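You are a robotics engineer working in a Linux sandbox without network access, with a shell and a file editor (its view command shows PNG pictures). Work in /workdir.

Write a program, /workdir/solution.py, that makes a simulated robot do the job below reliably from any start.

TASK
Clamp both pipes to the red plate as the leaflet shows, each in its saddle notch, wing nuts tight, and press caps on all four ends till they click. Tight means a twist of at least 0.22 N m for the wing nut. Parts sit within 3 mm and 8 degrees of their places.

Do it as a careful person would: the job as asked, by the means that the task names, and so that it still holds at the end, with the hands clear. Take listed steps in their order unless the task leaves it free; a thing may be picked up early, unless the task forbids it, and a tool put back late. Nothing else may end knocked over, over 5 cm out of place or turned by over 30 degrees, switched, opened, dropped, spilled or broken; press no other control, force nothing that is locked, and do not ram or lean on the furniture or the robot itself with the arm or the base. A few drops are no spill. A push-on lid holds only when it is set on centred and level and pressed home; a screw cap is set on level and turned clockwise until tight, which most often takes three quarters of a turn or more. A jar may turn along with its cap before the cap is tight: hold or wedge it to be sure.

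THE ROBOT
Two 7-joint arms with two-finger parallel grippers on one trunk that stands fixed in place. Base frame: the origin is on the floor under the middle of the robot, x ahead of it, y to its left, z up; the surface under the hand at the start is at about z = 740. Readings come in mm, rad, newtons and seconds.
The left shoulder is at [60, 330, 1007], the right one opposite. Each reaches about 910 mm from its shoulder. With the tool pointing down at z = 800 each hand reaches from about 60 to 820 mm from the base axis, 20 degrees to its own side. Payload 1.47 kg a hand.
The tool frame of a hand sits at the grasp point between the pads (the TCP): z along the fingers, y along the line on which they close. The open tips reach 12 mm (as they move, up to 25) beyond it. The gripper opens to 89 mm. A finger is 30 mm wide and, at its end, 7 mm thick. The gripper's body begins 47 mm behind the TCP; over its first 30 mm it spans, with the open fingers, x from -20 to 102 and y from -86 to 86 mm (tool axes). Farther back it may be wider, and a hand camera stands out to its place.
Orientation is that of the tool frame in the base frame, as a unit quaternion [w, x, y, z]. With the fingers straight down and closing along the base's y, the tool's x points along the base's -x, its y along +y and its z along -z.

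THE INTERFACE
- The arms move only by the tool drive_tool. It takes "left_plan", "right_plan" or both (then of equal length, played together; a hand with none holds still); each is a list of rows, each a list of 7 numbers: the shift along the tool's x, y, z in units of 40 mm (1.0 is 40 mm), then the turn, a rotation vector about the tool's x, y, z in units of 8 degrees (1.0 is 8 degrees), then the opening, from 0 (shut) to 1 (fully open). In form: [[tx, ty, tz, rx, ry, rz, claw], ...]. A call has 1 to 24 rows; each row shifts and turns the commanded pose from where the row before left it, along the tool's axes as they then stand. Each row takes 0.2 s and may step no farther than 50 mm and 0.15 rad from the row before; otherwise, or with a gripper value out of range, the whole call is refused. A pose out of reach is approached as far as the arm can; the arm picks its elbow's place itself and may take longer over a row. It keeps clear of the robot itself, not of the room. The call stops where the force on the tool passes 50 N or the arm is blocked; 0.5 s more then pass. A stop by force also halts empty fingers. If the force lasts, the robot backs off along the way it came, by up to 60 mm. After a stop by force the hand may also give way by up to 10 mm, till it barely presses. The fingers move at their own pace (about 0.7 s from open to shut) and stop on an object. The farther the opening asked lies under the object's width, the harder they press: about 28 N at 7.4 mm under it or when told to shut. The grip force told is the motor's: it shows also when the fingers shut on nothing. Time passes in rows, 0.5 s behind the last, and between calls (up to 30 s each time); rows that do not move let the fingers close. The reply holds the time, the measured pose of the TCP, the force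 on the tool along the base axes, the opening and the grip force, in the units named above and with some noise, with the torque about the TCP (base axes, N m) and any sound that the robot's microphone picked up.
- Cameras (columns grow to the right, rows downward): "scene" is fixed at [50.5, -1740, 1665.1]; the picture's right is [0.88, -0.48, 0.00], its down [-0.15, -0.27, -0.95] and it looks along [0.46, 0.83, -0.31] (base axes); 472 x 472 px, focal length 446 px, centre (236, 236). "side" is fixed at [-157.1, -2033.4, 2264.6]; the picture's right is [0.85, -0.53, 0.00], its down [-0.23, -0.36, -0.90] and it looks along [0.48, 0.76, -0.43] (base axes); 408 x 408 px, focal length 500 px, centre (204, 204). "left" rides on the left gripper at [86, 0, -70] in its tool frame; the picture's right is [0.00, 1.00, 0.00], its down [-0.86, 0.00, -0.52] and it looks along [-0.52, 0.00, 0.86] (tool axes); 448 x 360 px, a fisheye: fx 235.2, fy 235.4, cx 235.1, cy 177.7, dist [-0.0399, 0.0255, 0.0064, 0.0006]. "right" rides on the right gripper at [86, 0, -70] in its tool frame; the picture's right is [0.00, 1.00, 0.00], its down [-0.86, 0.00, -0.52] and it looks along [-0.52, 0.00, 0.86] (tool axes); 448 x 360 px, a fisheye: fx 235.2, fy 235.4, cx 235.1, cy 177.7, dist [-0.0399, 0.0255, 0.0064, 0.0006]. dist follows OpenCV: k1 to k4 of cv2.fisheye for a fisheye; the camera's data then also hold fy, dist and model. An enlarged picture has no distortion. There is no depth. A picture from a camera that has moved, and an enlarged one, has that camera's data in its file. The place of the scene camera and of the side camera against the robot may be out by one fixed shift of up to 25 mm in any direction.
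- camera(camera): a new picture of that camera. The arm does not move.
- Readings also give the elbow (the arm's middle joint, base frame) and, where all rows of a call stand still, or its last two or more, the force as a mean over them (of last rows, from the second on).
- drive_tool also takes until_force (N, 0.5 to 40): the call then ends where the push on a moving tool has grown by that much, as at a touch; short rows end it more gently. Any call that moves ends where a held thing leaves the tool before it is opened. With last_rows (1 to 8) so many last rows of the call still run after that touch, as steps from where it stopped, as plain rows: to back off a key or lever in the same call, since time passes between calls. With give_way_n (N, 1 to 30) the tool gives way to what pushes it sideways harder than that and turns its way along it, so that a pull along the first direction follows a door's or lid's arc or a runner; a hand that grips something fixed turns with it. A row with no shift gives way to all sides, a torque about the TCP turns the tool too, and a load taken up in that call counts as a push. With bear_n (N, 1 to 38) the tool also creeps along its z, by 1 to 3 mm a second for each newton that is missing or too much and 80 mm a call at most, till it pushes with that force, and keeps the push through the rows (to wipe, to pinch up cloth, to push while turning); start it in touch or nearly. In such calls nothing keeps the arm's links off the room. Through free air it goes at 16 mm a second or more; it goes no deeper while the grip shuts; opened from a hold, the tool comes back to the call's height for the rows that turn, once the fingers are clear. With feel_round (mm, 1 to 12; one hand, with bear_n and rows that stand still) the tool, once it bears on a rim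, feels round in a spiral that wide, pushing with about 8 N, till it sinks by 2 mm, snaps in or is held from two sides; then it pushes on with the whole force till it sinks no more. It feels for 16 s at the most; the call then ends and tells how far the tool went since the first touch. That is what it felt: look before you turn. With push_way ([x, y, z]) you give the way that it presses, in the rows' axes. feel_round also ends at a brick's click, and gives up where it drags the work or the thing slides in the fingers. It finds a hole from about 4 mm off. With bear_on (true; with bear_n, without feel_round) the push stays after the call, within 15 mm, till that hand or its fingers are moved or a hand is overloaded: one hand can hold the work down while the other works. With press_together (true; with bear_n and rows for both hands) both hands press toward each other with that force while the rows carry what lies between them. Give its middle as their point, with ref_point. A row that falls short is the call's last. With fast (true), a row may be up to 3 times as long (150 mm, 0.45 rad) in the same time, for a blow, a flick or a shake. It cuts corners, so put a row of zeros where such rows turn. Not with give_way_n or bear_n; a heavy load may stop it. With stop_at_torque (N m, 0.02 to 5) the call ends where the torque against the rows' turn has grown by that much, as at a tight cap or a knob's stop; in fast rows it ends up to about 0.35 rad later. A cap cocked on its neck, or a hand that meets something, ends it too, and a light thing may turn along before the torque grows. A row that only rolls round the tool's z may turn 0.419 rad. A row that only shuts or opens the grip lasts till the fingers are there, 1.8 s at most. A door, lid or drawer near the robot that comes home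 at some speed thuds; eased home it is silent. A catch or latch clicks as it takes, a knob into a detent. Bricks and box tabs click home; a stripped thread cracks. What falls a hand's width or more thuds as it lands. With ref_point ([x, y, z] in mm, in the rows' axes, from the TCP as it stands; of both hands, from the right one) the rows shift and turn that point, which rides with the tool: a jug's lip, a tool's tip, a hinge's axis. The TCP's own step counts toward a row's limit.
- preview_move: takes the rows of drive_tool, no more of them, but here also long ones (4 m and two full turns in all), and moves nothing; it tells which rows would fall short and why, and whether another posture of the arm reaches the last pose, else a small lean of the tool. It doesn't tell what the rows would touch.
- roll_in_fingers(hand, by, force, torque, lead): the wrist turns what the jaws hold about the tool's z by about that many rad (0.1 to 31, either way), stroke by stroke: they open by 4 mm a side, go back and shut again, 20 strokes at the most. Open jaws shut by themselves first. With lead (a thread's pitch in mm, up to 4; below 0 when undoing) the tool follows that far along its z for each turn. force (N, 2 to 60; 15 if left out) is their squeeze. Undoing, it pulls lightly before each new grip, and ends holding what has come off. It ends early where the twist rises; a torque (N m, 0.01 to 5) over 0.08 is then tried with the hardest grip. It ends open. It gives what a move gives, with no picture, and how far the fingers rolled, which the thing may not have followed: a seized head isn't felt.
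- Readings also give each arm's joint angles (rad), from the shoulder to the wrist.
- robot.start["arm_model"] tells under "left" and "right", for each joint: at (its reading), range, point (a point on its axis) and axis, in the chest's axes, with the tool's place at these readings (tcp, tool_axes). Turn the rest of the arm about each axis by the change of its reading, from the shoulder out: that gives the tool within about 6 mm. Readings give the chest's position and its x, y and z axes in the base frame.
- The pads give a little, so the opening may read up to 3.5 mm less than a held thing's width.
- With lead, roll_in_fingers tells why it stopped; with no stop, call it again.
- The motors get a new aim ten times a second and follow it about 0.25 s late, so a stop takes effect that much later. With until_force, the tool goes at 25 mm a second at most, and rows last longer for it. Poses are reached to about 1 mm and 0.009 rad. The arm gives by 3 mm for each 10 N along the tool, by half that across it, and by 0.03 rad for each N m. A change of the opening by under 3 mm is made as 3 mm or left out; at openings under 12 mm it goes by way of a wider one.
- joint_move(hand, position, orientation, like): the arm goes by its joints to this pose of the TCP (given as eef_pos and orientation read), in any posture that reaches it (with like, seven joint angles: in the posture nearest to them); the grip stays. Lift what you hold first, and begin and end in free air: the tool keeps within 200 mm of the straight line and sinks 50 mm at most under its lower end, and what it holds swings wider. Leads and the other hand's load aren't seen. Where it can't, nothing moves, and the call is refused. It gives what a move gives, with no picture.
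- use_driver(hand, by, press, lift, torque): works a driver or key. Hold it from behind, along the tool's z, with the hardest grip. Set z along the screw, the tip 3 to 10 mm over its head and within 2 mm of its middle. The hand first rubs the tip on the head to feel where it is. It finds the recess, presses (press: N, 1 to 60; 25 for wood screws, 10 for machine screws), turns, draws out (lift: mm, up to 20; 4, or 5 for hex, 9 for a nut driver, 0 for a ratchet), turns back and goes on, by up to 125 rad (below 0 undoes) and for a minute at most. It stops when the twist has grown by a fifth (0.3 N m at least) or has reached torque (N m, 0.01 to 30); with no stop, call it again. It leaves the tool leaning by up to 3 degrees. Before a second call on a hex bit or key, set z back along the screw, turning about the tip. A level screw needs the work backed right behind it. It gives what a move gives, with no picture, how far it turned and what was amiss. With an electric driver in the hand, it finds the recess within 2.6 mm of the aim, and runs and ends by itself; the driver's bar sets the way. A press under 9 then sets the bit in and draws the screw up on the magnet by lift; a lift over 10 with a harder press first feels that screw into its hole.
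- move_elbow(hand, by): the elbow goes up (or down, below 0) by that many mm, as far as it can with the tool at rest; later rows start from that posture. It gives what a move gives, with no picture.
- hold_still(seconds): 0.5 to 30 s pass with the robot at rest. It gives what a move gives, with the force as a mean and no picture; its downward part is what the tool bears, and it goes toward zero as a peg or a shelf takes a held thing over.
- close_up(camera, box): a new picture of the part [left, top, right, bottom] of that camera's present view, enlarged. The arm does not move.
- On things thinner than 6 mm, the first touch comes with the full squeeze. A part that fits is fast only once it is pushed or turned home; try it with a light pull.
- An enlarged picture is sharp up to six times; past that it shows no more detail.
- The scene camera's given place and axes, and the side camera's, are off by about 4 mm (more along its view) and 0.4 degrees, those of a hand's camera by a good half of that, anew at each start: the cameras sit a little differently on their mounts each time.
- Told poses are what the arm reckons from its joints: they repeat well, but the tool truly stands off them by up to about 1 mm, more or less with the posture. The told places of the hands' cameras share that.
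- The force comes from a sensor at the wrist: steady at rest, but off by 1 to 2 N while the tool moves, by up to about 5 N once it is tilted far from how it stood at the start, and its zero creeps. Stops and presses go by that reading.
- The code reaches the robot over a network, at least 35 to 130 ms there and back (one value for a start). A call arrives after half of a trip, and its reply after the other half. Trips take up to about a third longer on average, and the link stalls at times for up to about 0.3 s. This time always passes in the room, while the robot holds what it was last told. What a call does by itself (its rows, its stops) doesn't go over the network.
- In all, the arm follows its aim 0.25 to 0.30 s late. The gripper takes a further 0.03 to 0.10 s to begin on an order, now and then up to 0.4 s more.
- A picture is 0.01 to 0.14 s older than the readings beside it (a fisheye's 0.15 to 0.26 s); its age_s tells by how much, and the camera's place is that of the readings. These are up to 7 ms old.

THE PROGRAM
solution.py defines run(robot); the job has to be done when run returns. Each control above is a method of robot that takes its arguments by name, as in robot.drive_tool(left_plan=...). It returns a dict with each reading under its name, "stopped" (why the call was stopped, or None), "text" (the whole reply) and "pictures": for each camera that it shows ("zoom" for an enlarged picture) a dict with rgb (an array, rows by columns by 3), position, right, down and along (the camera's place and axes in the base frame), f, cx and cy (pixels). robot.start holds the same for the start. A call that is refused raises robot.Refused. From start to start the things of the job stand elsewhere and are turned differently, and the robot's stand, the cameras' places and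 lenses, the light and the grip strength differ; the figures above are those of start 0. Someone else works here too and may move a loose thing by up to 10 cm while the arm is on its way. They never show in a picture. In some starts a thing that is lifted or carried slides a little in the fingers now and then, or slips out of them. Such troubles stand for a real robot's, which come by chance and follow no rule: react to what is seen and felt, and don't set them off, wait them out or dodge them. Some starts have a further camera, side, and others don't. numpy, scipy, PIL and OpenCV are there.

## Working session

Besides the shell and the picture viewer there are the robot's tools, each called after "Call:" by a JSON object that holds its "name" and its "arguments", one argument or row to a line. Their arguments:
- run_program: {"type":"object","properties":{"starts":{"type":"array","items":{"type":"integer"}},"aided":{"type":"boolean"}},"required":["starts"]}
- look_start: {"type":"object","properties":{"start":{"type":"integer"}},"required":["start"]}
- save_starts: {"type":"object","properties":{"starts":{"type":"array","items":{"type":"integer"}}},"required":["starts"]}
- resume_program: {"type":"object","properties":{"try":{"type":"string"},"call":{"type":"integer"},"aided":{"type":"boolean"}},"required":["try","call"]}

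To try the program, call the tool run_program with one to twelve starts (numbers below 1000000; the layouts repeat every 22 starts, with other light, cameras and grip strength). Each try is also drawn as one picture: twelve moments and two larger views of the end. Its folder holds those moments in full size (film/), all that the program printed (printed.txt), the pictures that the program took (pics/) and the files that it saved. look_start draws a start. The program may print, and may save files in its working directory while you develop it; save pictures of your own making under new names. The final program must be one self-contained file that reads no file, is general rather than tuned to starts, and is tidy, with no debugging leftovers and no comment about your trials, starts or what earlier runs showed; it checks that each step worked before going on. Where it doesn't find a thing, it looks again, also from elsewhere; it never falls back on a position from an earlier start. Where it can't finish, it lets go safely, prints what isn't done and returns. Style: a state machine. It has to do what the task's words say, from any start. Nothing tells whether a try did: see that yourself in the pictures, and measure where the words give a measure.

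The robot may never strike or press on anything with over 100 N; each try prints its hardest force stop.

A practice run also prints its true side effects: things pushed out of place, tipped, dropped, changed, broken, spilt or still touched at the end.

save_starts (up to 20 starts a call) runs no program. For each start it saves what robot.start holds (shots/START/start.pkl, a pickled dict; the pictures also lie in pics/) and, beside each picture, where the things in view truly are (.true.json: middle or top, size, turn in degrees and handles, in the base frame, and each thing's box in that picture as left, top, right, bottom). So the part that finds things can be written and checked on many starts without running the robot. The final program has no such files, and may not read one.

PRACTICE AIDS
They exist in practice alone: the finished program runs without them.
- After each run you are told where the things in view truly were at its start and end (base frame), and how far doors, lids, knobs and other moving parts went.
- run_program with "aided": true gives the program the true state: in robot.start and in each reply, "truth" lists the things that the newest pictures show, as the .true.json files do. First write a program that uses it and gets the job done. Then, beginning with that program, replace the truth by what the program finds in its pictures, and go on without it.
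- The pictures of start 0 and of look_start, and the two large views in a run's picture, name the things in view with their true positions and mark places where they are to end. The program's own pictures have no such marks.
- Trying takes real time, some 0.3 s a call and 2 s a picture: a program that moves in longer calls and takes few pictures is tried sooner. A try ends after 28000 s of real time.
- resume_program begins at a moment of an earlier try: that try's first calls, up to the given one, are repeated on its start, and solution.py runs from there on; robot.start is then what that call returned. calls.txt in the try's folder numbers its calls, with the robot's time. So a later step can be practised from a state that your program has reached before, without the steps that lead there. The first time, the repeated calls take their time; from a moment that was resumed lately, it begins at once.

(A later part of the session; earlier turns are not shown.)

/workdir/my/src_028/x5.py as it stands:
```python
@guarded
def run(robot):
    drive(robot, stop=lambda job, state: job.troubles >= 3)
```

```bash
cd /workdir; cat src/a_head.py src/b_vision.py
```

```text
"""Clamp two U-pipes to the red plate and cap their ends.

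Lengths are in mm, angles in rad, and poses are 4 x 4 matrices in the base frame.
Parts are spotted by colour in the pictures of the hand cameras and measured by
fitting their outlines. A state machine takes the leaflet's steps in order and
checks each one before it goes on.
"""
import contextlib
import itertools
from collections import namedtuple

import cv2
import numpy as np
from scipy import fft, ndimage
from scipy.optimize import least_squares
from scipy.spatial import ConvexHull, cKDTree
from scipy.spatial.transform import Rotation

DEG = np.pi / 180


class Trouble(Exception):
    """A step did not go as planned; the message says what was noticed."""


# ---------------------------------------------------------------- poses

def shift(x=0.0, y=0.0, z=0.0):
    pose = np.eye(4)
    pose[:3, 3] = x, y, z
    return pose


def turn(x=0.0, y=0.0, z=0.0):
    pose = np.eye(4)
    pose[:3, :3] = Rotation.from_rotvec([x, y, z]).as_matrix()
    return pose


def inv(pose):
    return np.linalg.inv(pose)


def at(pose):
    return pose[:3, 3]


def rotvec(pose):
    return Rotation.from_matrix(pose[:3, :3]).as_rotvec()


def carry(pose, points):
    return np.asarray(points, float) @ pose[:3, :3].T + at(pose)


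def nudge(pose, by):
    """The pose shifted by by[:3] and turned about its own origin by by[3:], in the outer axes."""
    return shift(*(at(pose) + by[:3])) @ turn(*by[3:]) @ shift(*-at(pose)) @ pose


def raised(pose, height):
    return shift(z=height) @ pose


def at_height(pose, z):
    return raised(pose, z - at(pose)[2])


def norm(vector):
    return float(np.linalg.norm(vector))


def wrap(angle):
    return (angle + np.pi) % (2 * np.pi) - np.pi


def heading(pose):
    """The turn about the vertical, as told by the pose's y axis."""
    return np.arctan2(-pose[0, 1], pose[1, 1])


def tilt(pose):
    """The angle between the pose's z axis and the vertical."""
    return np.arccos(np.clip(pose[2, 2], -1, 1))


def gap(a, b):
    """The distance and the angle between two poses."""
    return norm(at(a) - at(b)), norm(rotvec(inv(a) @ b))


DOWN = turn(y=np.pi)


def upright(position, yaw):
    """A tool pose with the fingers straight down; at yaw 0 the camera is on the robot's side."""
    return shift(*position) @ turn(z=yaw) @ DOWN


# ---------------------------------------------------------------- shapes

class Shape:
    """A union of convex solids that stands out by one colour, except where the hiders cross its outline."""

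    def __init__(self, colour, solids, hiders=()):
        self.colour = colour
        self.solids = solids
        self.hiders = list(hiders)
        self.corners = np.vstack(solids)

    def moved(self, pose):
        return Shape(self.colour, *([carry(pose, solid) for solid in group] for group in (self.solids, self.hiders)))


def corners(shapes, pose=np.eye(4)):
    return carry(pose, np.vstack([shape.corners for shape in shapes]))


def wireframe(solids):
    """Points a few mm apart on the edges and faces of convex solids."""
    lines = []
    for solid in solids:
        edges = {tuple(sorted(pair)) for face in ConvexHull(solid).simplices for pair in itertools.combinations(face, 2)}
        lines += [np.linspace(solid[a], solid[b], int(norm(solid[a] - solid[b]) / 4) + 2) for a, b in edges]
    points = np.vstack(lines)
    return points[np.unique(np.round(points / 1.5), axis=0, return_index=True)[1]]


def block(xs, ys, zs):
    return np.array(list(itertools.product(xs, ys, zs)), float)


def slab(half_x, half_y, low, high):
    return block((-half_x, half_x), (-half_y, half_y), (low, high))


def grid(xs, ys, z, pitch):
    """Points that cover a level rectangle."""
    return block(*(np.linspace(*span, int(np.ptp(span) / pitch) + 2) for span in (xs, ys)), (z,))


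def ring(radius, z=0.0, sides=24):
    angles = np.arange(sides) * 2 * np.pi / sides
    return np.c_[radius * np.sin(angles), radius * np.cos(angles), np.full(sides, z)]


def rod(radius, low, high, sides=24):
    return np.r_[ring(radius, low, sides), ring(radius, high, sides)]


ALONG_X = turn(y=np.pi / 2)

# The plate's frame lies in the middle of its top, with x away from the robot.
PLATE_HEIGHT = 26.0
PAD_TOP = 2.85
STACK_TOP = 35.5
STUD_TOP = 49.0
STUDS = [shift(-47.1, 85.1), shift(-47.1, -85.1)]
PLATE = [Shape('red', [slab(87.6, 135.1, -6, 0)]),
         Shape('not red', [carry(stud, slab(16.7, 35.5, 0, PAD_TOP)) for stud in STUDS]
               + [slab(8.4, 38.4, 0, 0.1) + (-57.2, 0, 0)])]
PLATE_EDGES = wireframe([solid for shape in PLATE for solid in shape.solids]
                        + [carry(stud, rod(4, 0, STUD_TOP, 8)) for stud in STUDS]
                        + [block(xs, (-15, 15), (0, 19)) for xs in ((4, 14), (32, 54), (72, 84))]
                        + [rod(9, -PLATE_HEIGHT, 7, 8) + corner for corner in block((-73, 73), (-121, 121), (0,))])
PLATE_CLOUD = np.r_[PLATE_EDGES, grid((-87.6, 87.6), (-135.1, 135.1), 0, 6)]


def over_plate(plate, points, margin=0.0):
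    """Which points lie within the plate's outline, grown by margin."""
    return (np.abs(carry(inv(plate), points)[..., :2]) < np.array([87.6, 135.1]) + margin).all(axis=-1)


# A saddle's, a cover's and a nut's frame lies in the middle of its underside, with y along it.
SADDLE_HEIGHT = 13.6
NOTCH_HEIGHT = 14.0
COVER_HEIGHT = 4.5


def saddle_shape():
    arc = np.linspace(0.05, np.pi - 0.05, 7)
    top = [(-33.85, SADDLE_HEIGHT)]
    for middle in (-20.1, 20.1):
        top += zip(middle - 8.26 * np.cos(arc), NOTCH_HEIGHT - 8.26 * np.sin(arc))
    top.append((33.85, SADDLE_HEIGHT))
    return Shape('green', [np.array([(x, y, z) for x in (-15.1, 15.1) for y, z in (a, b, (a[0], 0), (b[0], 0))])
                           for a, b in zip(top, top[1:])])


def nut_shape():
    wing = [(6.8, 11.2), (7.45, 2.8), (10.9, 3.4), (17.8, 9.95), (19.3, 15.1), (17.9, 19.5), (14.2, 20), (10.7, 17.2)]
    wings = [np.array([(x, side * y, z) for x in (-2.2, 2.2) for y, z in wing]) for side in (1, -1)]
    return Shape('yellow', [np.r_[ring(8.4), ring(7.3, 11.2)]] + wings)


def pipe_path(half_span, depth, bend):
    """Points (x, y, heading) on a pipe's centre line; its frame lies between the two hexagons."""
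    half = [(-20.5, -half_span, 0.0)]
    half += [(depth - bend + bend * np.sin(a), bend - half_span - bend * np.cos(a), a)
             for a in np.linspace(0, np.pi / 2, 7)]
    return half + [(x, -y, np.pi - a) for x, y, a in half[::-1]]


HEXAGON = Shape('yellow', [carry(ALONG_X, rod(12.7, -7.5, 7.5, 6))], [carry(ALONG_X, rod(8, 7.5, 60))])


def pipe_shapes(half_span, depth, bend):
    rings = [carry(shift(x, y) @ turn(z=a) @ ALONG_X, ring(8, 0, 16)) for x, y, a in pipe_path(half_span, depth, bend)]
    left, right = (HEXAGON.moved(shift(y=y)) for y in (half_span, -half_span))
    return [Shape('yellow', left.solids + right.solids, left.hiders + right.hiders),
            Shape('steel', [np.r_[a, b] for a, b in zip(rings, rings[1:])])]


# ---------------------------------------------------------------- the gripper

FULL_OPENING = 88.9
CAMERA_TILT = np.arcsin(0.5172)
MOUNT = shift(85.8, 0, -69.9) @ turn(y=-CAMERA_TILT) @ turn(z=np.pi / 2)


def tip_reach(opening):
    """How far the fingertips reach beyond the TCP."""
    return np.sqrt(55 ** 2 - (opening / 2 - 9) ** 2) - 30


def both_sides(boxes):
    boxes = np.array(boxes, float)
    return np.r_[boxes, np.sort(boxes * (1, -1, 1), axis=1)]


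def finger_boxes(opening):
    """The two fingers as they look: boxes (low corner, high corner) in the tool frame."""
    tip, face = tip_reach(opening) - 1.9, opening / 2
    return both_sides([[(-13.9, face, tip - 36), (13.9, face + 1, tip)],
                       [(-16.4, face + 1, tip - 38), (16.4, face + 7, tip - 1)],
                       [(-8.1, face + 1, tip - 38), (8.1, face + 14.1, tip - 9.75)]])


def finger_shape(opening):
    return Shape('dark', [block(*box.T) for box in finger_boxes(opening)])


def sight_boxes(opening):
    """What of the gripper stands in the camera's view: fingers, links and palm."""
    tip, face = tip_reach(opening), opening / 2
    links = both_sides([[(-17, face, tip - 56), (17, face + 24, tip - 38)],
                        [(-12, face + 5, -90), (12, face + 42, tip - 54)]])
    return np.r_[finger_boxes(opening), links, [[(-26, -56, -80), (32, 56, -46)]]]


def hand_boxes(opening):
    """All of the hand that may touch things: also the fingertips, body, camera, plug and wrist."""
    tip, face = tip_reach(opening), opening / 2
    return np.r_[sight_boxes(opening), both_sides([[(-15, face, tip - 10), (15, face + 7, tip)]]),
                 [[(-38, -50, -190), (38, 50, -80)], [(30, -22, -135), (112, 22, -47)],
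                  [(-60, -17, -122), (-30, 17, -79)], [(-55, -55, -300), (55, 55, -185)]]]


def clearance(tool, opening, obstacles):
    """The least distance between the hand and the obstacle points; below 0 where they overlap."""
    points, least = carry(inv(tool), obstacles), 20.0
    points = points[(np.abs(points - (25, 0, -135)) < (110, 110, 185)).all(axis=1)]
    for low, high in hand_boxes(opening):
        outside = np.maximum(low - points, points - high)
        outside = outside[outside.max(axis=1) < least]
        if len(outside):
            depth = outside.max(axis=1)
            least = min(least, np.where(depth > 0, np.linalg.norm(np.maximum(outside, 0), axis=1), depth).min())
    return least


def lowest(tool, opening):
    """The height of the hand's lowest point."""
    low, high = hand_boxes(opening).transpose(1, 0, 2) * tool[2, :3]
    return at(tool)[2] + np.minimum(low, high).sum(axis=1).min()


# The tool's pose in the frame of the part, and the part's width between the pads.
Grip = namedtuple('Grip', 'tool width cost')


def grasp(point, yaw, width, depth, offset=0.0, lean=0.0, cost=0.0):
    """A grip from above on a point, with the fingertips that deep below it.

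    The point lies offset toward the camera from the pads' middle, and a lean lifts the camera.
    """
    x = offset - 13 * np.sin(lean)
    z = tip_reach(width) - (depth - (x + 15 * np.sign(lean)) * np.sin(lean)) / np.cos(lean)
    tool = upright(point, yaw) @ turn(y=lean) @ shift(-x, 0, -z)
    return Grip(tool, width, cost + abs(lean) / (8 * DEG))


# ---------------------------------------------------------------- pictures

class View:
    """A picture of a hand camera, with the hand's pose and opening at that moment."""

    def __init__(self, picture, arm):
        self.arm = arm
        self.opening = arm.opening
        self.rgb = np.asarray(picture['rgb'])
        self.size = np.array(self.rgb.shape[1::-1])
        self.focal = np.array([picture['f'], picture.get('fy', picture['f'])])
        self.centre = np.array([picture['cx'] - 0.3, picture['cy'] - 0.4])
        self.bend = picture['dist'] if picture.get('model') == 'fisheye' else None
        u, _, vt = np.linalg.svd(np.c_[picture['right'], picture['down'], picture['along']])
        told = shift(*picture['position'])
        told[:3, :3] = u @ vt
        self.tool = told @ inv(MOUNT)
        self.layers = {}

    @property
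    def pose(self):
        return self.tool @ self.arm.mount

    def pixels(self, points):
        """Where points given in the camera's frame show in the picture."""
        off_axis = np.maximum(np.hypot(points[:, 0], points[:, 1]), 1e-9)
        if self.bend is None:
            radius = off_axis / np.maximum(points[:, 2], 1e-3)
        else:
            angle = np.arctan2(off_axis, points[:, 2])
            radius = angle * np.polyval([*self.bend[::-1], 1], angle ** 2)
        return self.centre + self.focal * points[:, :2] * (radius / off_axis)[:, None]

    def project(self, points):
        return self.pixels(carry(inv(self.pose), points))

    def shows(self, points, margin=3.0):
        """Which points lie in the picture and are not hidden by the gripper, grown by margin."""
        uv = self.project(points)
        seen = ((uv > 3) & (uv < self.size - 4)).all(axis=1)
        eye = at(self.arm.mount)
        rays = carry(inv(self.tool), points) - eye
        rays[rays == 0] = 1e-9
        for low, high in sight_boxes(self.opening):
            a, b = (low - margin - eye) / rays, (high + margin - eye) / rays
            enter, leave = np.minimum(a, b).max(axis=1), np.maximum(a, b).min(axis=1)
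            seen &= (enter > leave) | (enter > 1) | (leave < 0)
        return seen

    def behind_plate(self, points):
        """Which points the plate hides."""
        plate = self.arm.plate
        if plate is None:
            return np.zeros(len(points), bool)
        top, underside = (over_plate(plate, along_sight(self, points, at(plate)[2] - depth), 0.7) for depth in (0, 6))
        return (top | underside) & (points[:, 2] < at(plate)[2] - 7)

    def layer(self, colour):
        """How strongly each pixel shows the colour, in units of the table's brightness."""
        if colour not in self.layers:
            red, green, blue = cv2.split(self.balanced())
            strength = {'red': lambda: np.maximum(red - np.maximum(green, blue), 0),
                        'not red': lambda: -self.layer('red'),
                        'green': lambda: np.maximum(green - np.maximum(red, blue), 0),
                        'yellow': lambda: np.maximum(np.minimum(red, green) - blue, 0),
                        'any': lambda: cv2.merge([red, green, blue]),
                        'steel': lambda: np.minimum(np.minimum(red, green), blue),
                        'light': lambda: np.maximum(np.maximum(red, green), blue),
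                        'dark': lambda: -self.layer('light')}
            self.layers[colour] = strength[colour]()
        return self.layers[colour]

    def balanced(self):
        if 'all' not in self.layers:
            self.layers['all'] = cv2.GaussianBlur(self.rgb.astype(np.float32), (0, 0), 0.8) / self.arm.grey
        return self.layers['all']

    def mask(self, colour):
        """How surely each pixel has the colour, from 0 to 1."""
        light = self.layer('light') + 0.05
        if colour == 'paper':
            return ramp(self.balanced()[..., 0], 0.9, 1.5) * ramp(self.layer('steel') / light, 0.6, 0.75)
        if colour == 'plain':
            return 1 - np.maximum.reduce([self.mask(other) for other in ('red', 'green', 'yellow')])
        low, high = {'red': (0.33, 0.48), 'green': (0.12, 0.25), 'yellow': (0.12, 0.25), 'cap': (0.45, 0.6)}[colour]
        return ramp(self.layer('yellow' if colour == 'cap' else colour) / light, low, high)


def along_sight(view, points, level):
    """Where the view's lines of sight through the points meet the level."""
    eye = at(view.pose)
    return eye + (points - eye) * (level - eye[2]) / (points[..., 2:] - eye[2])


def ramp(values, zero, one):
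    return np.clip((values - zero) / (one - zero), 0, 1)


def sample(image, uv):
    return ndimage.map_coordinates(image, [uv[..., 1], uv[..., 0]], order=1, mode='nearest')


def silhouette(view, shape, seen):
    """Points on the shape's outline, in its own frame, and their outward normals in the picture.

    seen is the shape's pose in the camera's frame.
    """
    covered = np.zeros(view.rgb.shape[:2], np.uint8)
    points, normals = [np.zeros((0, 3))], [np.zeros((0, 2))]
    for number, solid in enumerate(shape.solids + shape.hiders):
        uv = np.clip(view.pixels(carry(seen, solid)), -3000, 3000)
        hull = cv2.convexHull(uv.astype(np.float32), clockwise=False, returnPoints=False)[:, 0]
        cv2.fillConvexPoly(covered, np.round(uv[hull] * 16).astype(np.int32), 1, shift=4)
        for a, b in zip(hull, np.roll(hull, -1)):
            along = uv[b] - uv[a]
            length = norm(along)
            if length > 1 and number < len(shape.solids):
                count = max(1, int(length / 4))
                share = (np.arange(count)[:, None] + 0.5) / count
                points.append(solid[a] * (1 - share) + solid[b] * share)
                normals.append(np.tile([along[1] / length, -along[0] / length], (count, 1)))
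    points, normals = np.vstack(points), np.vstack(normals)
    outside = view.pixels(carry(seen, points)) + 2 * normals
    keep = ((outside > 3) & (outside < view.size - 4)).all(axis=1) & (sample(covered, outside) == 0)
    return points[keep], normals[keep]


def find_edges(image, uv, normals, reach):
    """For each point, where along its normal the image falls (a colour image: changes) most, and by how much."""
    steps = np.arange(-reach - 2, reach + 2.01, 0.5)
    line = uv[:, None] + steps[:, None] * normals[:, None]
    profiles = np.array([sample(channel, line) for channel in cv2.split(image)])
    falls = profiles[..., :-6] - profiles[..., 6:]
    fall = falls[0] if len(falls) == 1 else np.abs(falls).mean(axis=0)
    best = fall[:, 1:-1].argmax(axis=1) + 1
    before, peak, after = (fall[np.arange(len(uv)), best + k] for k in (-1, 0, 1))
    fine = np.clip(0.5 * (before - after) / np.minimum(before - 2 * peak + after, -1e-9), -1, 1)
    return steps[best + 3] + 0.5 * fine, peak


# Points of an outline with their normals, the edges found for them in a picture, and the mm to a pixel there.
Match = namedtuple('Match', 'points normals edges grain clear hidden')


def align(sightings, placing, slack, reaches, within=0.6):
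    """Find the parameters x that lay the outlines of shapes on the edges in pictures.

    sightings lists (view, shape), and placing(x) gives each shape's pose in its camera's frame.
    x starts at 0 and is held there within about slack; reaches are the mm searched in each round.
    Returns x and the share of the visible outline that lies on an edge.
    """
    slack = np.asarray(slack, float)
    x = np.zeros(len(slack))

    def match(reach):
        found = []
        for (view, shape), seen in zip(sightings, placing(x)):
            points, normals = silhouette(view, shape, seen)
            if shape.colour == 'dark':
                keep = points[:, 2] > shape.corners[:, 2].max() - 27
            else:
                keep = view.shows(carry(view.pose @ seen, points), 0.7)
            points, normals = points[keep], normals[keep]
            uv = view.pixels(carry(seen, points))
            grain = carry(seen, points)[:, 2] / view.focal[0]
            span = max(1.5, reach / np.median(grain)) if keep.any() else 1.5
            offsets, contrast = find_edges(view.layer(shape.colour), uv, normals, min(span, 60))
            hidden = view.behind_plate(carry(view.pose @ seen, points))
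            found.append(Match(points, normals, uv + offsets[:, None] * normals, grain, (contrast > 0.05) & ~hidden, hidden))
        return found

    def misses(values, found):
        return np.concatenate([((view.pixels(carry(seen, each.points)) - each.edges) * each.normals).sum(axis=1) * each.grain
                               for (view, _), seen, each in zip(sightings, placing(values), found)])

    for reach in reaches:
        found = match(reach)
        clear = np.concatenate([each.clear for each in found])
        if clear.sum() < 12:
            return x, 0.0
        spread = max(0.25, reach / 4)
        weight = np.sqrt(40 * len(sightings) / clear.sum()) / spread

        def cost(scaled):
            miss = misses(scaled * slack, found)[clear] / spread
            return np.r_[np.sign(miss) * np.sqrt(np.log1p(miss ** 2)) * weight * spread, scaled]

        x = least_squares(cost, x / slack, diff_step=None, max_nfev=12).x * slack
    found = match(2.5 * within)
    whole = Match(*map(np.concatenate, zip(*found)))
    on_edge = whole.clear & (np.abs(misses(x, found)) < np.maximum(within, 1.2 * whole.grain))
    return x, float(np.average(on_edge, weights=1 - 0.75 * whole.hidden)) if len(on_edge) > 12 else 0.0


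def fit(shapes, views, guess, slack, reaches=(6, 3, 1.5, 1), axes=np.eye(4)):
    """The pose near guess at which shapes match the views, and how well they do (0 to 1).

    slack is the doubt in its shift and turn along the given axes.
    """
    sightings = list(itertools.product(views, shapes))
    cameras = [inv(view.pose) for view, _ in sightings]
    local = inv(axes) @ guess

    def placing(x):
        pose = axes @ nudge(local, x)
        return [camera @ pose for camera in cameras]

    x, support = align(sightings, placing, slack, reaches)
    return axes @ nudge(local, x), support


def agreement(shapes, view, pose, within=0.6):
    """The share of the shapes' outline, in that very pose, that lies within so many mm of an edge."""
    return align([(view, shape) for shape in shapes], lambda x: [inv(view.pose) @ pose] * len(shapes), (), (), within)[1]


class Plan:
    """A view redrawn as a map of one level, seen from above; rows run along x, columns along y."""

    def __init__(self, view, level, low, high, cell):
        self.view, self.level, self.low, self.cell = view, level, np.asarray(low, float), cell
        xs, ys = np.meshgrid(np.arange(low[0], high[0], cell), np.arange(low[1], high[1], cell), indexing='ij')
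        self.points = np.stack([xs, ys, np.full(xs.shape, level)], axis=-1)
        flat = self.points.reshape(-1, 3)
        self.uv = view.project(flat).reshape(*xs.shape, 2).astype(np.float32)
        sight = at(view.pose) - flat
        steep = np.hypot(sight[:, 0], sight[:, 1]) < 1.45 * sight[:, 2]
        self.valid = (view.shows(flat) & steep).reshape(xs.shape)

    def redraw(self, image):
        return cv2.remap(image, self.uv, None, cv2.INTER_LINEAR)

    def mask(self, colour):
        return self.redraw(self.view.mask(colour)) * self.valid

    def free_of(self, points):
        """Where the plan shows none of the points."""
        cells = np.round((along_sight(self.view, points, self.level)[:, :2] - self.low) / self.cell).astype(int)
        covered = np.zeros(self.valid.shape, bool)
        covered[tuple(cells[((cells >= 0) & (cells < covered.shape)).all(axis=1)].T)] = True
        return self.valid & ~ndimage.maximum_filter(covered, 2 * round(3 / self.cell) + 1)

    def largest(self, mask):
        """The points of the mask's largest patch."""
        labels, count = ndimage.label(mask)
        return self.points[labels == 1 + np.bincount(labels.ravel(), minlength=2)[1:].argmax()]


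def stamp(view, shapes, pose, middle, cell, size):
    """How the shapes in that pose show in a plan of the view, so many cells wide, round the point middle."""
    inside = np.zeros((size, size), np.uint8)
    for solid in (solid for shape in shapes for solid in shape.solids):
        flat = (along_sight(view, carry(pose, solid), middle[2]) - middle)[:, 1::-1] / cell + size // 2
        cv2.fillConvexPoly(inside, cv2.convexHull(np.round(flat * 16).astype(np.int32)), 1, shift=4)
    return inside.astype(np.float32)


def recognise(view, colour, near, radius, shapes, rest, yaws, cell=1.0):
    """Lay the shapes, resting in the pose rest turned by each yaw, over the colour around near.

    rest has its true height. Returns the best score (1 is a perfect match) and its pose.
    """
    level = corners(shapes, rest)[:, 2].mean()
    half = int(np.abs(corners(shapes, rest) - (0, 0, level)).max() * 1.3 / cell + 8)
    plan = Plan(view, level, near[:2] - radius - half * cell, near[:2] + radius + half * cell, cell)
    mask = plan.mask(colour).astype(np.float32)
    best = (-1.0, None)
    for yaw in yaws:
        inside = stamp(view, shapes, shift(*near[:2]) @ turn(z=yaw) @ rest, np.r_[near[:2], level], cell, 2 * half + 1)
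        around = cv2.dilate(inside, np.ones((7, 7), np.uint8)) - inside
        score = cv2.matchTemplate(mask, inside / inside.sum() - around / around.sum(), cv2.TM_CCORR)
        row, column = np.unravel_index(score.argmax(), score.shape)
        if score.max() > best[0]:
            best = (float(score.max()), shift(*plan.points[row + half, column + half, :2]) @ turn(z=yaw) @ rest)
    return best


def edge_field(image):
    """An image's edges as complex numbers with twice their angle; a clear edge has a size of nearly 1."""
    slopes = np.atleast_3d(cv2.Sobel(image, cv2.CV_32F, 1, 0) + 1j * cv2.Sobel(image, cv2.CV_32F, 0, 1))
    field = (slopes ** 2).mean(axis=2)
    return field / (np.abs(field) + 0.06)


def attitudes(step, most_tilt=np.pi):
    """Turns that cover all ways in which a part may lie, but for half turns about its own z."""
    return [turn(z=swing) @ turn(y=slant) @ turn(z=spin - swing)
            for slant in np.arange(0, most_tilt + 0.01, step)
            for swing in np.linspace(0, 2 * np.pi, max(1, round(2 * np.pi * np.sin(slant) / step)), endpoint=False)
            for spin in np.arange(0, np.pi - 0.01, step / 2)]


def hunt(views, shapes, colour, near, radius, levels, turns, known, size):
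    """For each turn, the place near a point where the shapes best explain the colour and the edges in all views.

    Edges on the known points do not count. Returns scores and poses, best first.
    """
    middle = corners(shapes).mean(axis=0)
    half = radius + 1.15 * np.linalg.norm(corners(shapes) - middle, axis=1).max()
    cell = 2 * half / size
    plans = [[Plan(view, level, near[:2] - half, near[:2] + half - cell / 2, cell) for view in views] for level in levels]
    clues = fft.fft2(np.complex64([[(edge_field(plan.redraw(plan.view.layer(shapes[0].colour))) * plan.free_of(known),
                                     plan.mask(colour)) for plan in row] for row in plans]))
    inner = np.linalg.norm(plans[0][0].points[..., :2] - near[:2], axis=-1) <= radius
    found = []
    for attitude in turns:
        insides = [stamp(view, shapes, shift(*near) @ attitude @ shift(*-middle), near, cell, size) for view in views]
        patterns = np.complex64([(edge_field(inside), inside) for inside in insides])
        patterns *= np.float32((0.6, 0.4))[:, None, None] / np.abs(patterns).sum(axis=(2, 3), keepdims=True) / len(views)
        spectra = fft.fft2(fft.ifftshift(patterns, axes=(2, 3))).conj()
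        scores = fft.ifft2(np.einsum('lvfij,vfij->lij', clues, spectra)).real * inner
        level, row, column = np.unravel_index(scores.argmax(), scores.shape)
        found.append((float(scores.max()), shift(*plans[level][0].points[row, column]) @ attitude @ shift(*-middle)))
    return sorted(found, key=lambda entry: -entry[0])
```

```bash
cd /workdir; cat src/c_arm.py src/dev.py src/x5.py
```

```text
# ---------------------------------------------------------------- an arm

class Arm:
    """One arm with its gripper and camera; aim is the pose that it was last sent to."""

    def __init__(self, robot, name):
        self.robot, self.name = robot, name
        self.side = 1 if name == 'left' else -1
        self.shoulder = np.array([60.0, self.side * 330.0])
        self.home = upright((380, self.side * 430, 1000), np.pi)
        self.reply = robot.start
        self.aim = self.measured()
        self.claw = 1.0
        self.mount = MOUNT
        self.grey = np.full(3, 110, np.float32)
        self.lens = View(robot.start['pictures'][name], self)
        self.plate = None
        self.parked = False
        self.snapped = False    # whether a snap has been heard
        self.partner = None     # the other arm, while it holds the same part and follows every move

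    def reading(self, what):
        return np.asarray(self.reply[f'{self.name}_{what}'], float)

    @property
    def opening(self):
        return float(self.reading('width'))

    @property
    def table(self):
        return at(self.plate)[2] - PLATE_HEIGHT

    def measured(self):
        pose = shift(*self.reading('eef_pos'))
        pose[:3, :3] = Rotation.from_quat(np.roll(self.reading('orientation'), -1)).as_matrix()
        return pose

    def posture(self, pose):
        """The tool's lean (a level rotation vector) and its yaw, unwrapped round the wrist's middle."""
        axis = np.cross([0, 0, -1], pose[:3, 2])
        lean = axis / max(norm(axis), 1e-9) * np.arccos(np.clip(-pose[2, 2], -1, 1))
        middle = self.easy_yaw(carry(pose, (0, 0, -250)))
        return lean, middle + wrap(heading(turn(*-lean) @ pose) - middle)

    def easy_yaw(self, point):
        """The yaw at which the wrist is in the middle of its travel."""
        x, y = point[:2] - self.shoulder
        return np.pi + np.arctan2(y, x)

    def twist(self, pose):
        return self.posture(pose)[1] - self.easy_yaw(carry(pose, (0, 0, -250)))

    def strain(self, pose):
        """How near the pose lies to the limits of the arm's reach and the wrist's travel; 1 is at a limit."""
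        wrist = carry(pose, (0, 0, -250))
        reach = norm(wrist - (*self.shoulder, 1007))
        return max((reach - 595) / 100, (330 - reach) / 100, (abs(self.twist(pose)) / DEG - 90) / 60, 0)

    def within_reach(self, pose):
        """The pose, drawn toward the shoulder as far as it takes."""
        while self.strain(pose) > 0.8 and norm(at(pose)[:2] - self.shoulder) > 450:
            pose = shift(*0.01 * (self.shoulder - at(pose)[:2])) @ pose
        return pose

    def figures(self, pose):
        return np.r_[at(pose), np.hstack(self.posture(pose))]

    def between(self, start, goal, count):
        """So many poses that lead evenly from start to goal, the way round that the wrist can go."""
        return [shift(*q[:3]) @ turn(*q[3:6]) @ turn(z=q[6]) @ DOWN
                for q in np.linspace(self.figures(start), self.figures(goal), count + 1)[1:]]

    def path(self, goals, step, start=None):
        """Poses from the aim, or another start, through the goals, each within one row of the one before."""
        poses = [self.aim if start is None else start]
        for goal in goals:
            way = self.figures(goal) - self.figures(poses[-1])
            swing = (norm(way[3:6]) + abs(way[6])) / (0.05 if self.partner else 0.14)
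            poses += self.between(poses[-1], goal, int(max(norm(way[:3]) / step, swing)) + 1)
        return poses

    def rows(self, poses):
        steps = [inv(a) @ b for a, b in zip(poses, poses[1:])]
        return [[*map(float, at(step) / 40), *map(float, rotvec(step) / (8 * DEG)), self.claw] for step in steps]

    def follow(self, poses, **options):
        """Drive along poses that begin at the aim. Returns whether it got through without a stop."""
        paths = {self: poses}
        if self.partner:
            paths[self.partner] = [pose @ inv(self.aim) @ self.partner.aim for pose in poses]
        for first in range(0, len(poses) - 1, 24):
            legs = {arm: path[first:first + 25] for arm, path in paths.items()}
            reply = self.robot.drive_tool(**{f'{arm.name}_plan': arm.rows(leg) for arm, leg in legs.items()}, **options)
            for arm, leg in legs.items():
                arm.reply, arm.parked = reply, False
                arm.aim = arm.measured() if reply['stopped'] else leg[-1]
            self.snapped |= any(sound in str(reply.get('heard')) for sound in ('snap', 'click'))
            if reply['stopped']:
                return False
        return True

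    def move(self, *goals, step=45.0, opening=None):
        """Go through free air."""
        if opening is not None:
            self.claw = min(1.0, opening / FULL_OPENING)
        arms = list(filter(None, (self, self.partner)))
        for way in (goals, goals[-1:]):
            if not self.follow(self.path(way, step) + [goals[-1]] * 2):
                raise Trouble(f'the {self.name} arm was stopped: {self.reply["stopped"]}')
            if all([arm.arrived() for arm in arms]):
                return
            dev_note('short', at(self.aim) - at(goals[-1]), gap(self.aim, goals[-1])[1] / DEG, self.reading('contact_force'), self.reading('joint angles'))
        raise Trouble(f'the {self.name} arm fell short by {gap(self.aim, goals[-1])[0]:.0f} mm')

    def arrived(self):
        """Whether the tool is at its aim; if not, the aim becomes the pose that it has reached."""
        if gap(self.aim, self.measured())[0] > 2:
            self.rest()
        distance, angle = gap(self.aim, self.measured())
        if distance > 3 or angle > 2 * DEG:
            self.aim = self.measured()
            return False
        return True

    def roll(self, angle, step=0.41, **options):
        """Turn about the tool's z, clockwise as seen from above. Returns whether it got through without a stop."""
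        start, count = self.aim, int(abs(angle) / step) + 1
        return self.follow([start @ turn(z=part) for part in np.linspace(0, angle, count + 1)], **options)

    def reaches(self, *goals):
        """Whether the arm could go through the goals from where it stands."""
        reply = self.robot.preview_move(**{f'{self.name}_plan': self.rows([self.aim] + [
            pose for start, goal in zip((self.aim, *goals), goals) for pose in self.between(start, goal, 4)])})
        dev_note('preview', reply) if 'fall short' in str(reply) else None
        return f'{self.name} hand would fall short' not in reply

    def feel(self, way, force, step=2.0):
        """Move by way until the push grows by force. Returns the part of the way that is left."""
        start, way = self.aim, np.asarray(way, float)
        if self.follow(self.path([shift(*way) @ start], step), until_force=force):
            return 0.0
        gone = (at(self.aim) - at(start)) @ way / norm(way)
        self.aim = shift(*(way * gone / norm(way))) @ start
        return norm(way) - gone

    def press(self, force, **options):
        """Let the tool creep on until it pushes with that force."""
        self.follow([self.aim] * 3, bear_n=force, **options)
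        dev_note('press', self.reply['text'].split('chest axes')[1].split('\n')[1:])
        self.aim = self.measured()

    def shove(self, goal, way, force, beyond):
        """Push along way to the goal, or at most so far beyond it, until the force is reached or something snaps.

        The tool keeps to the line through the goal until it touches, and from then on yields to the sides.
        Returns the hardest push, and how far short of the goal it ended.
        """
        self.rest()
        zero, hardest, self.snapped = self.reading('contact_force'), 0.0, False
        for _ in range(24):
            felt, off = self.reading('contact_force') - zero, at(goal) - at(self.measured())
            push, short = -felt @ way, off @ way
            hardest = max(hardest, push)
            dev_note('shove', -off, felt, self.reply.get('heard', ''))
            if self.snapped or push > force or short < -beyond:
                break
            aside = 0.2 * (felt + push * way) if hardest > 2.5 else 0.7 * (off - short * way)
            step = way * min(4.0, 1 + 0.4 * (force - push)) + aside
            if not self.follow(self.path([shift(*step) @ self.aim], 1.5)):
                break
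        self.follow(self.path([shift(*(at(self.measured()) - at(self.aim))) @ self.aim], 8))
        return hardest, short

    def touch_down(self, reach):
        """Go down lightly onto something within reach. Returns the tool's pose there."""
        if not self.feel((0, 0, -reach), 2.5, 1):
            raise Trouble(f'the {self.name} hand did not touch what it should have')
        self.rest()
        return self.measured()

    def grip(self, opening):
        """Drive the fingers to the opening, or until they hold something; returns the opening read."""
        self.claw = min(1.0, opening / FULL_OPENING)
        self.follow([self.aim] * 2)
        return self.opening

    def rest(self, seconds=0.5):
        self.reply = self.robot.hold_still(seconds=seconds)

    def holds(self, width, doubt=0.0):
        """Whether the fingers press on something that wide."""
        return self.reading('grasp_force') > 6 and max(1.5, width - 4 - doubt) < self.opening < width + 2.5 + doubt

    def unwind(self):
        """Go home by the joints, into a posture from which the whole table is reached."""
        self.reply = self.robot.joint_move(hand=self.name, position=at(self.home).tolist(), orientation=[0, 1, 0, 0],
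                                           like=[0, -0.34, 0, 2.35, 0, 1.14, 0])
        self.aim, self.parked = self.measured(), True

    def look(self):
        return self.noted(self.robot.camera(camera=self.name)['pictures'][self.name])

    def zoom(self, points, margin=8.0):
        """An enlarged picture of the points and so many mm around them."""
        seen = carry(inv(self.aim @ self.mount), points)
        uv = self.lens.pixels(seen)
        half = max(np.ptp(uv, axis=0).max() / 2 + margin * self.lens.focal[0] / norm(seen.mean(axis=0)), 38)
        middle = np.clip((uv.min(axis=0) + uv.max(axis=0)) / 2, 0, self.lens.size)
        box = np.r_[np.maximum(middle - half, 0), np.minimum(middle + half, self.lens.size)]
        return self.noted(self.robot.close_up(camera=self.name, box=[int(v) for v in box])['pictures']['zoom'])

    def noted(self, picture):
        """A picture tells the tool's pose finely, so the aim is drawn toward it."""
        view = View(picture, self)
        self.aim = nudge(self.aim, 0.5 * np.r_[at(view.tool) - at(self.aim), rotvec(view.tool @ inv(self.aim))])
        return view


# ================================================================ DEV ONLY
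import pickle, time
np.set_printoptions(precision=2, suppress=True, linewidth=170)
TILES = []
_align = align
def tile(view, items, label=''):
    im = np.ascontiguousarray(view.rgb[:, :, ::-1])
    for shape, seen in items:
        p, n = silhouette(view, shape, seen)
        ok = view.shows(carry(view.pose @ seen, p), 0.7) if shape.colour != 'dark' else np.ones(len(p), bool)
        for q, o in zip(view.pixels(carry(seen, p)), ok):
            cv2.circle(im, tuple(np.round(q * 4).astype(int)), 3, (255, 0, 255) if o else (255, 128, 0), -1, cv2.LINE_AA, 2)
    cv2.putText(im, f'{len(TILES)} {label}', (3, 15), 0, 0.5, (0, 255, 255), 1)
    TILES.append(im)
QUIET = [False]
def align(sightings, placing, slack, reaches, within=0.6):
    x, s = _align(sightings, placing, slack, reaches, within)
    if QUIET[0] or not len(reaches): return x, s
    by = {}
    for (v, sh), seen in zip(sightings, placing(x)):
        by.setdefault(id(v), (v, []))[1].append((sh, seen))
    for v, items in by.values():
        tile(v, items, f'{s:.2f}')
    return x, s
def flush(cols=5, per=20, s=0.8):
    for k in range(0, len(TILES), per):
        ims = [cv2.resize(i, None, fx=s, fy=s, interpolation=cv2.INTER_AREA) for i in TILES[k:k + per]]
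        w = int(449 * s) + 1
        M = np.zeros((((len(ims) + cols - 1) // cols) * w, cols * w, 3), np.uint8)
        for j, i in enumerate(ims):
            r, c = divmod(j, cols); i = i[:w, :w]; M[r * w:r * w + i.shape[0], c * w:c * w + i.shape[1]] = i
        cv2.imwrite(f'tiles{k // per:02d}.png', M)
class Counter:
    def __init__(s, robot): s.robot = robot; s.n = 0; s.start = robot.start; s.Refused = robot.Refused
    def __getattr__(s, k):
        f = getattr(s.robot, k)
        def g(**kw):
            s.n += 1; r = f(**kw); s.last = r; return r
        return g
def snap(robot, cam, point, half, label=''):
    c = robot.start['pictures'][cam]; d = np.asarray(point) - c['position']
    u = c['cx'] + c['f'] * (d @ c['right']) / (d @ c['along']); v = c['cy'] + c['f'] * (d @ c['down']) / (d @ c['along'])
    a = max(25, half * c['f'] / norm(d))
    im = robot.close_up(camera=cam, box=[int(max(0, u - a)), int(max(0, v - a)), int(u + a), int(v + a)])['pictures']['zoom']['rgb'][:, :, ::-1].copy()
    cv2.putText(im, f'{len(TILES)} {label}', (3, 15), 0, 0.5, (0, 255, 255), 1); TILES.append(im)
def ft(arm, label=''):
    arm.rest(0.6); r = arm.reply
    print(label, 'F', np.array(r.get(arm.name + '_mean force', r[arm.name + '_contact_force'])), 'T', np.array(r[arm.name + '_ft_torque']).round(3).tolist(), 'w', arm.opening, 'g', r[arm.name + '_grasp_force'], 'p', at(arm.measured()))
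def show(T): return f'{at(T)} rv {rotvec(T) / DEG}'

import io
def _classes(): return {k: v for k, v in globals().items() if isinstance(v, (type, Kind)) and getattr(v, '__module__', None) == Trouble.__module__}
def dump(obj, path, robot):
    names = {id(v): k for k, v in _classes().items()}; names[id(robot)] = 'robot'
    memo = {}; table = []
    def enc(o):
        if id(o) in names: return ('@g', names[id(o)])
        if isinstance(o, tuple) and hasattr(o, '_fields'): return ('@n', type(o).__name__, [enc(v) for v in o])
        if isinstance(o, (list, tuple, set)): return ('@l', type(o).__name__, [enc(v) for v in o])
        if isinstance(o, dict): return ('@d', [(enc(k), enc(v)) for k, v in o.items() if k != 'pictures'])
        if id(type(o)) in names:
            if id(o) not in memo:
                memo[id(o)] = len(table); table.append(None)
                table[memo[id(o)]] = (type(o).__name__, {k: enc({} if k == 'layers' else v) for k, v in o.__dict__.items()})
            return ('@o', memo[id(o)])
        return ('@v', o)
    root = enc(obj); pickle.dump((root, table), open(path, 'wb'))
def restore(path, robot):
    root, table = pickle.load(open(path, 'rb')); G = globals(); objs = [object.__new__(G[n]) for n, _ in table]
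    def dec(e):
        if e[0] == '@g': return robot if e[1] == 'robot' else G[e[1]]
        if e[0] == '@n': return G[e[1]](*[dec(v) for v in e[2]])
        if e[0] == '@l': return {'list': list, 'tuple': tuple, 'set': set}[e[1]](dec(v) for v in e[2])
        if e[0] == '@d': return {dec(k): dec(v) for k, v in e[1]}
        if e[0] == '@o': return objs[e[1]]
        return e[1]
    for o, (_, d) in zip(objs, table): o.__dict__.update({k: dec(v) for k, v in d.items()})
    return dec(root)
COL = {'lower saddle': (255, 0, 0), 'upper saddle': (255, 255, 0), 'inner pipe': (255, 0, 255), 'outer pipe': (255, 0, 255), 'cover plate': (0, 0, 255), 'wing nut': (0, 255, 0), 'cap': (255, 255, 255)}
def drawn(bench, v):
    im = np.ascontiguousarray(v.rgb[:, :, ::-1])
    for part in bench.loose:
        for sh in part.kind.shapes:
            p, n = silhouette(v, sh, inv(v.pose) @ part.pose)
            for q in v.project(carry(part.pose, p)): cv2.circle(im, tuple(np.round(q).astype(int)), 1, COL[part.kind.name], -1)
    for q in v.project(bench.leaflet[::7]): cv2.circle(im, tuple(np.round(q).astype(int)), 0, (0, 128, 255), -1)
    return im

import traceback, builtins
LOG = []
def print(*items):
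    LOG.append(' '.join(map(str, items)))
def summary():
    open('log.txt', 'w').write('\n'.join(LOG) + '\n')
    lines = [l[:110] for l in LOG if l[:1] not in ' [']
    builtins.print('\n'.join(lines if len(lines) < 9 else lines[:4] + ['...'] + lines[-4:]))
def guarded(body):
    def run(robot):
        robot = Counter(robot)
        try: body(robot)
        except Exception as e:
            tb = traceback.extract_tb(e.__traceback__); print('EXC', type(e).__name__, str(e)[:200], [f'{f.name}:{f.lineno}' for f in tb[-4:]])
        finally: flush(**FLUSH); summary()
    return run
FLUSH = {}

def dev_note(*items):
    out = []; mats = [i for i in items if isinstance(i, np.ndarray) and i.shape == (4, 4)]
    for i in items:
        if isinstance(i, np.ndarray) and i.shape == (4, 4):
            if i is mats[0]: out.append(f'd {at(i) - at(mats[1])} r {rotvec(i @ inv(mats[1])) / DEG}' if len(mats) > 1 else show(i))
        elif isinstance(i, float): out.append(f'{i:.2f}')
        else: out.append(str(i))
    print('   ', ' '.join(out))
def dev_trace(e):
    if not isinstance(e, Trouble):
        print('EXC', type(e).__name__, [f'{f.name}:{f.lineno}' for f in traceback.extract_tb(e.__traceback__)[-5:]])
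def drive(robot, job=None, state='set_up', stop=lambda job, state: False):
    job = job or Job(robot); k = 0
    while state != 'end' and not stop(job, state):
        if state in ('choose', 'search', 'recover'):
            dump((job, state), f'job{robot.n + BASE[0]:04d}.pkl', robot)
        if state not in ('choose', 'inspect', 'check', 'screw', 'next_step'):
            extra = ''
            if state in ('take', 'drag'): extra = f"{job.part.kind.name} {at(job.part.pose).round()} tilt {tilt(job.part.pose) / DEG:.0f} {[(h.arm.name[0], int(h.grip.width), h.slack, round(float(h.cost), 1)) for h in job.move.holds]} > {job.move.state} {at(job.move.goal).round()} tilt {tilt(job.move.goal) / DEG:.0f}"
            print(f'[{robot.n + BASE[0]} t{len(TILES)}] {state} {extra}')
        if state == 'check' and job.part.kind in PIPES: print('    joints', job.arm.reading('joint angles'))
        t0 = time.process_time(); was = state
        state = job.advance(state)
        if time.process_time() - t0 > 25: print('    cpu', was, round(time.process_time() - t0))
        if was == 'survey': print('    counts', [len(job.bench.parts(k)) for k in KINDS])
    dump((job, state), f'job{robot.n + BASE[0]:04d}.pkl', robot)
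    print('STOP', robot.n + BASE[0], state, 'steps left', len(job.steps), 'skipped', len(job.skipped))
    return job
BASE = [0]
def resumed(robot, run, call):
    BASE[0] = call
    job, state = restore(f'/workdir/runs/{run}/job{call:04d}.pkl', robot)
    for arm in job.bench.arms:
        arm.reply = robot.start
        if gap(arm.aim, arm.measured())[0] > 1: print('resumed off by', arm.name, gap(arm.aim, arm.measured())[0]); arm.aim = arm.measured()
    return job, state
@guarded
def run(robot):
    drive(robot, stop=lambda job, state: job.troubles >= 4)
```

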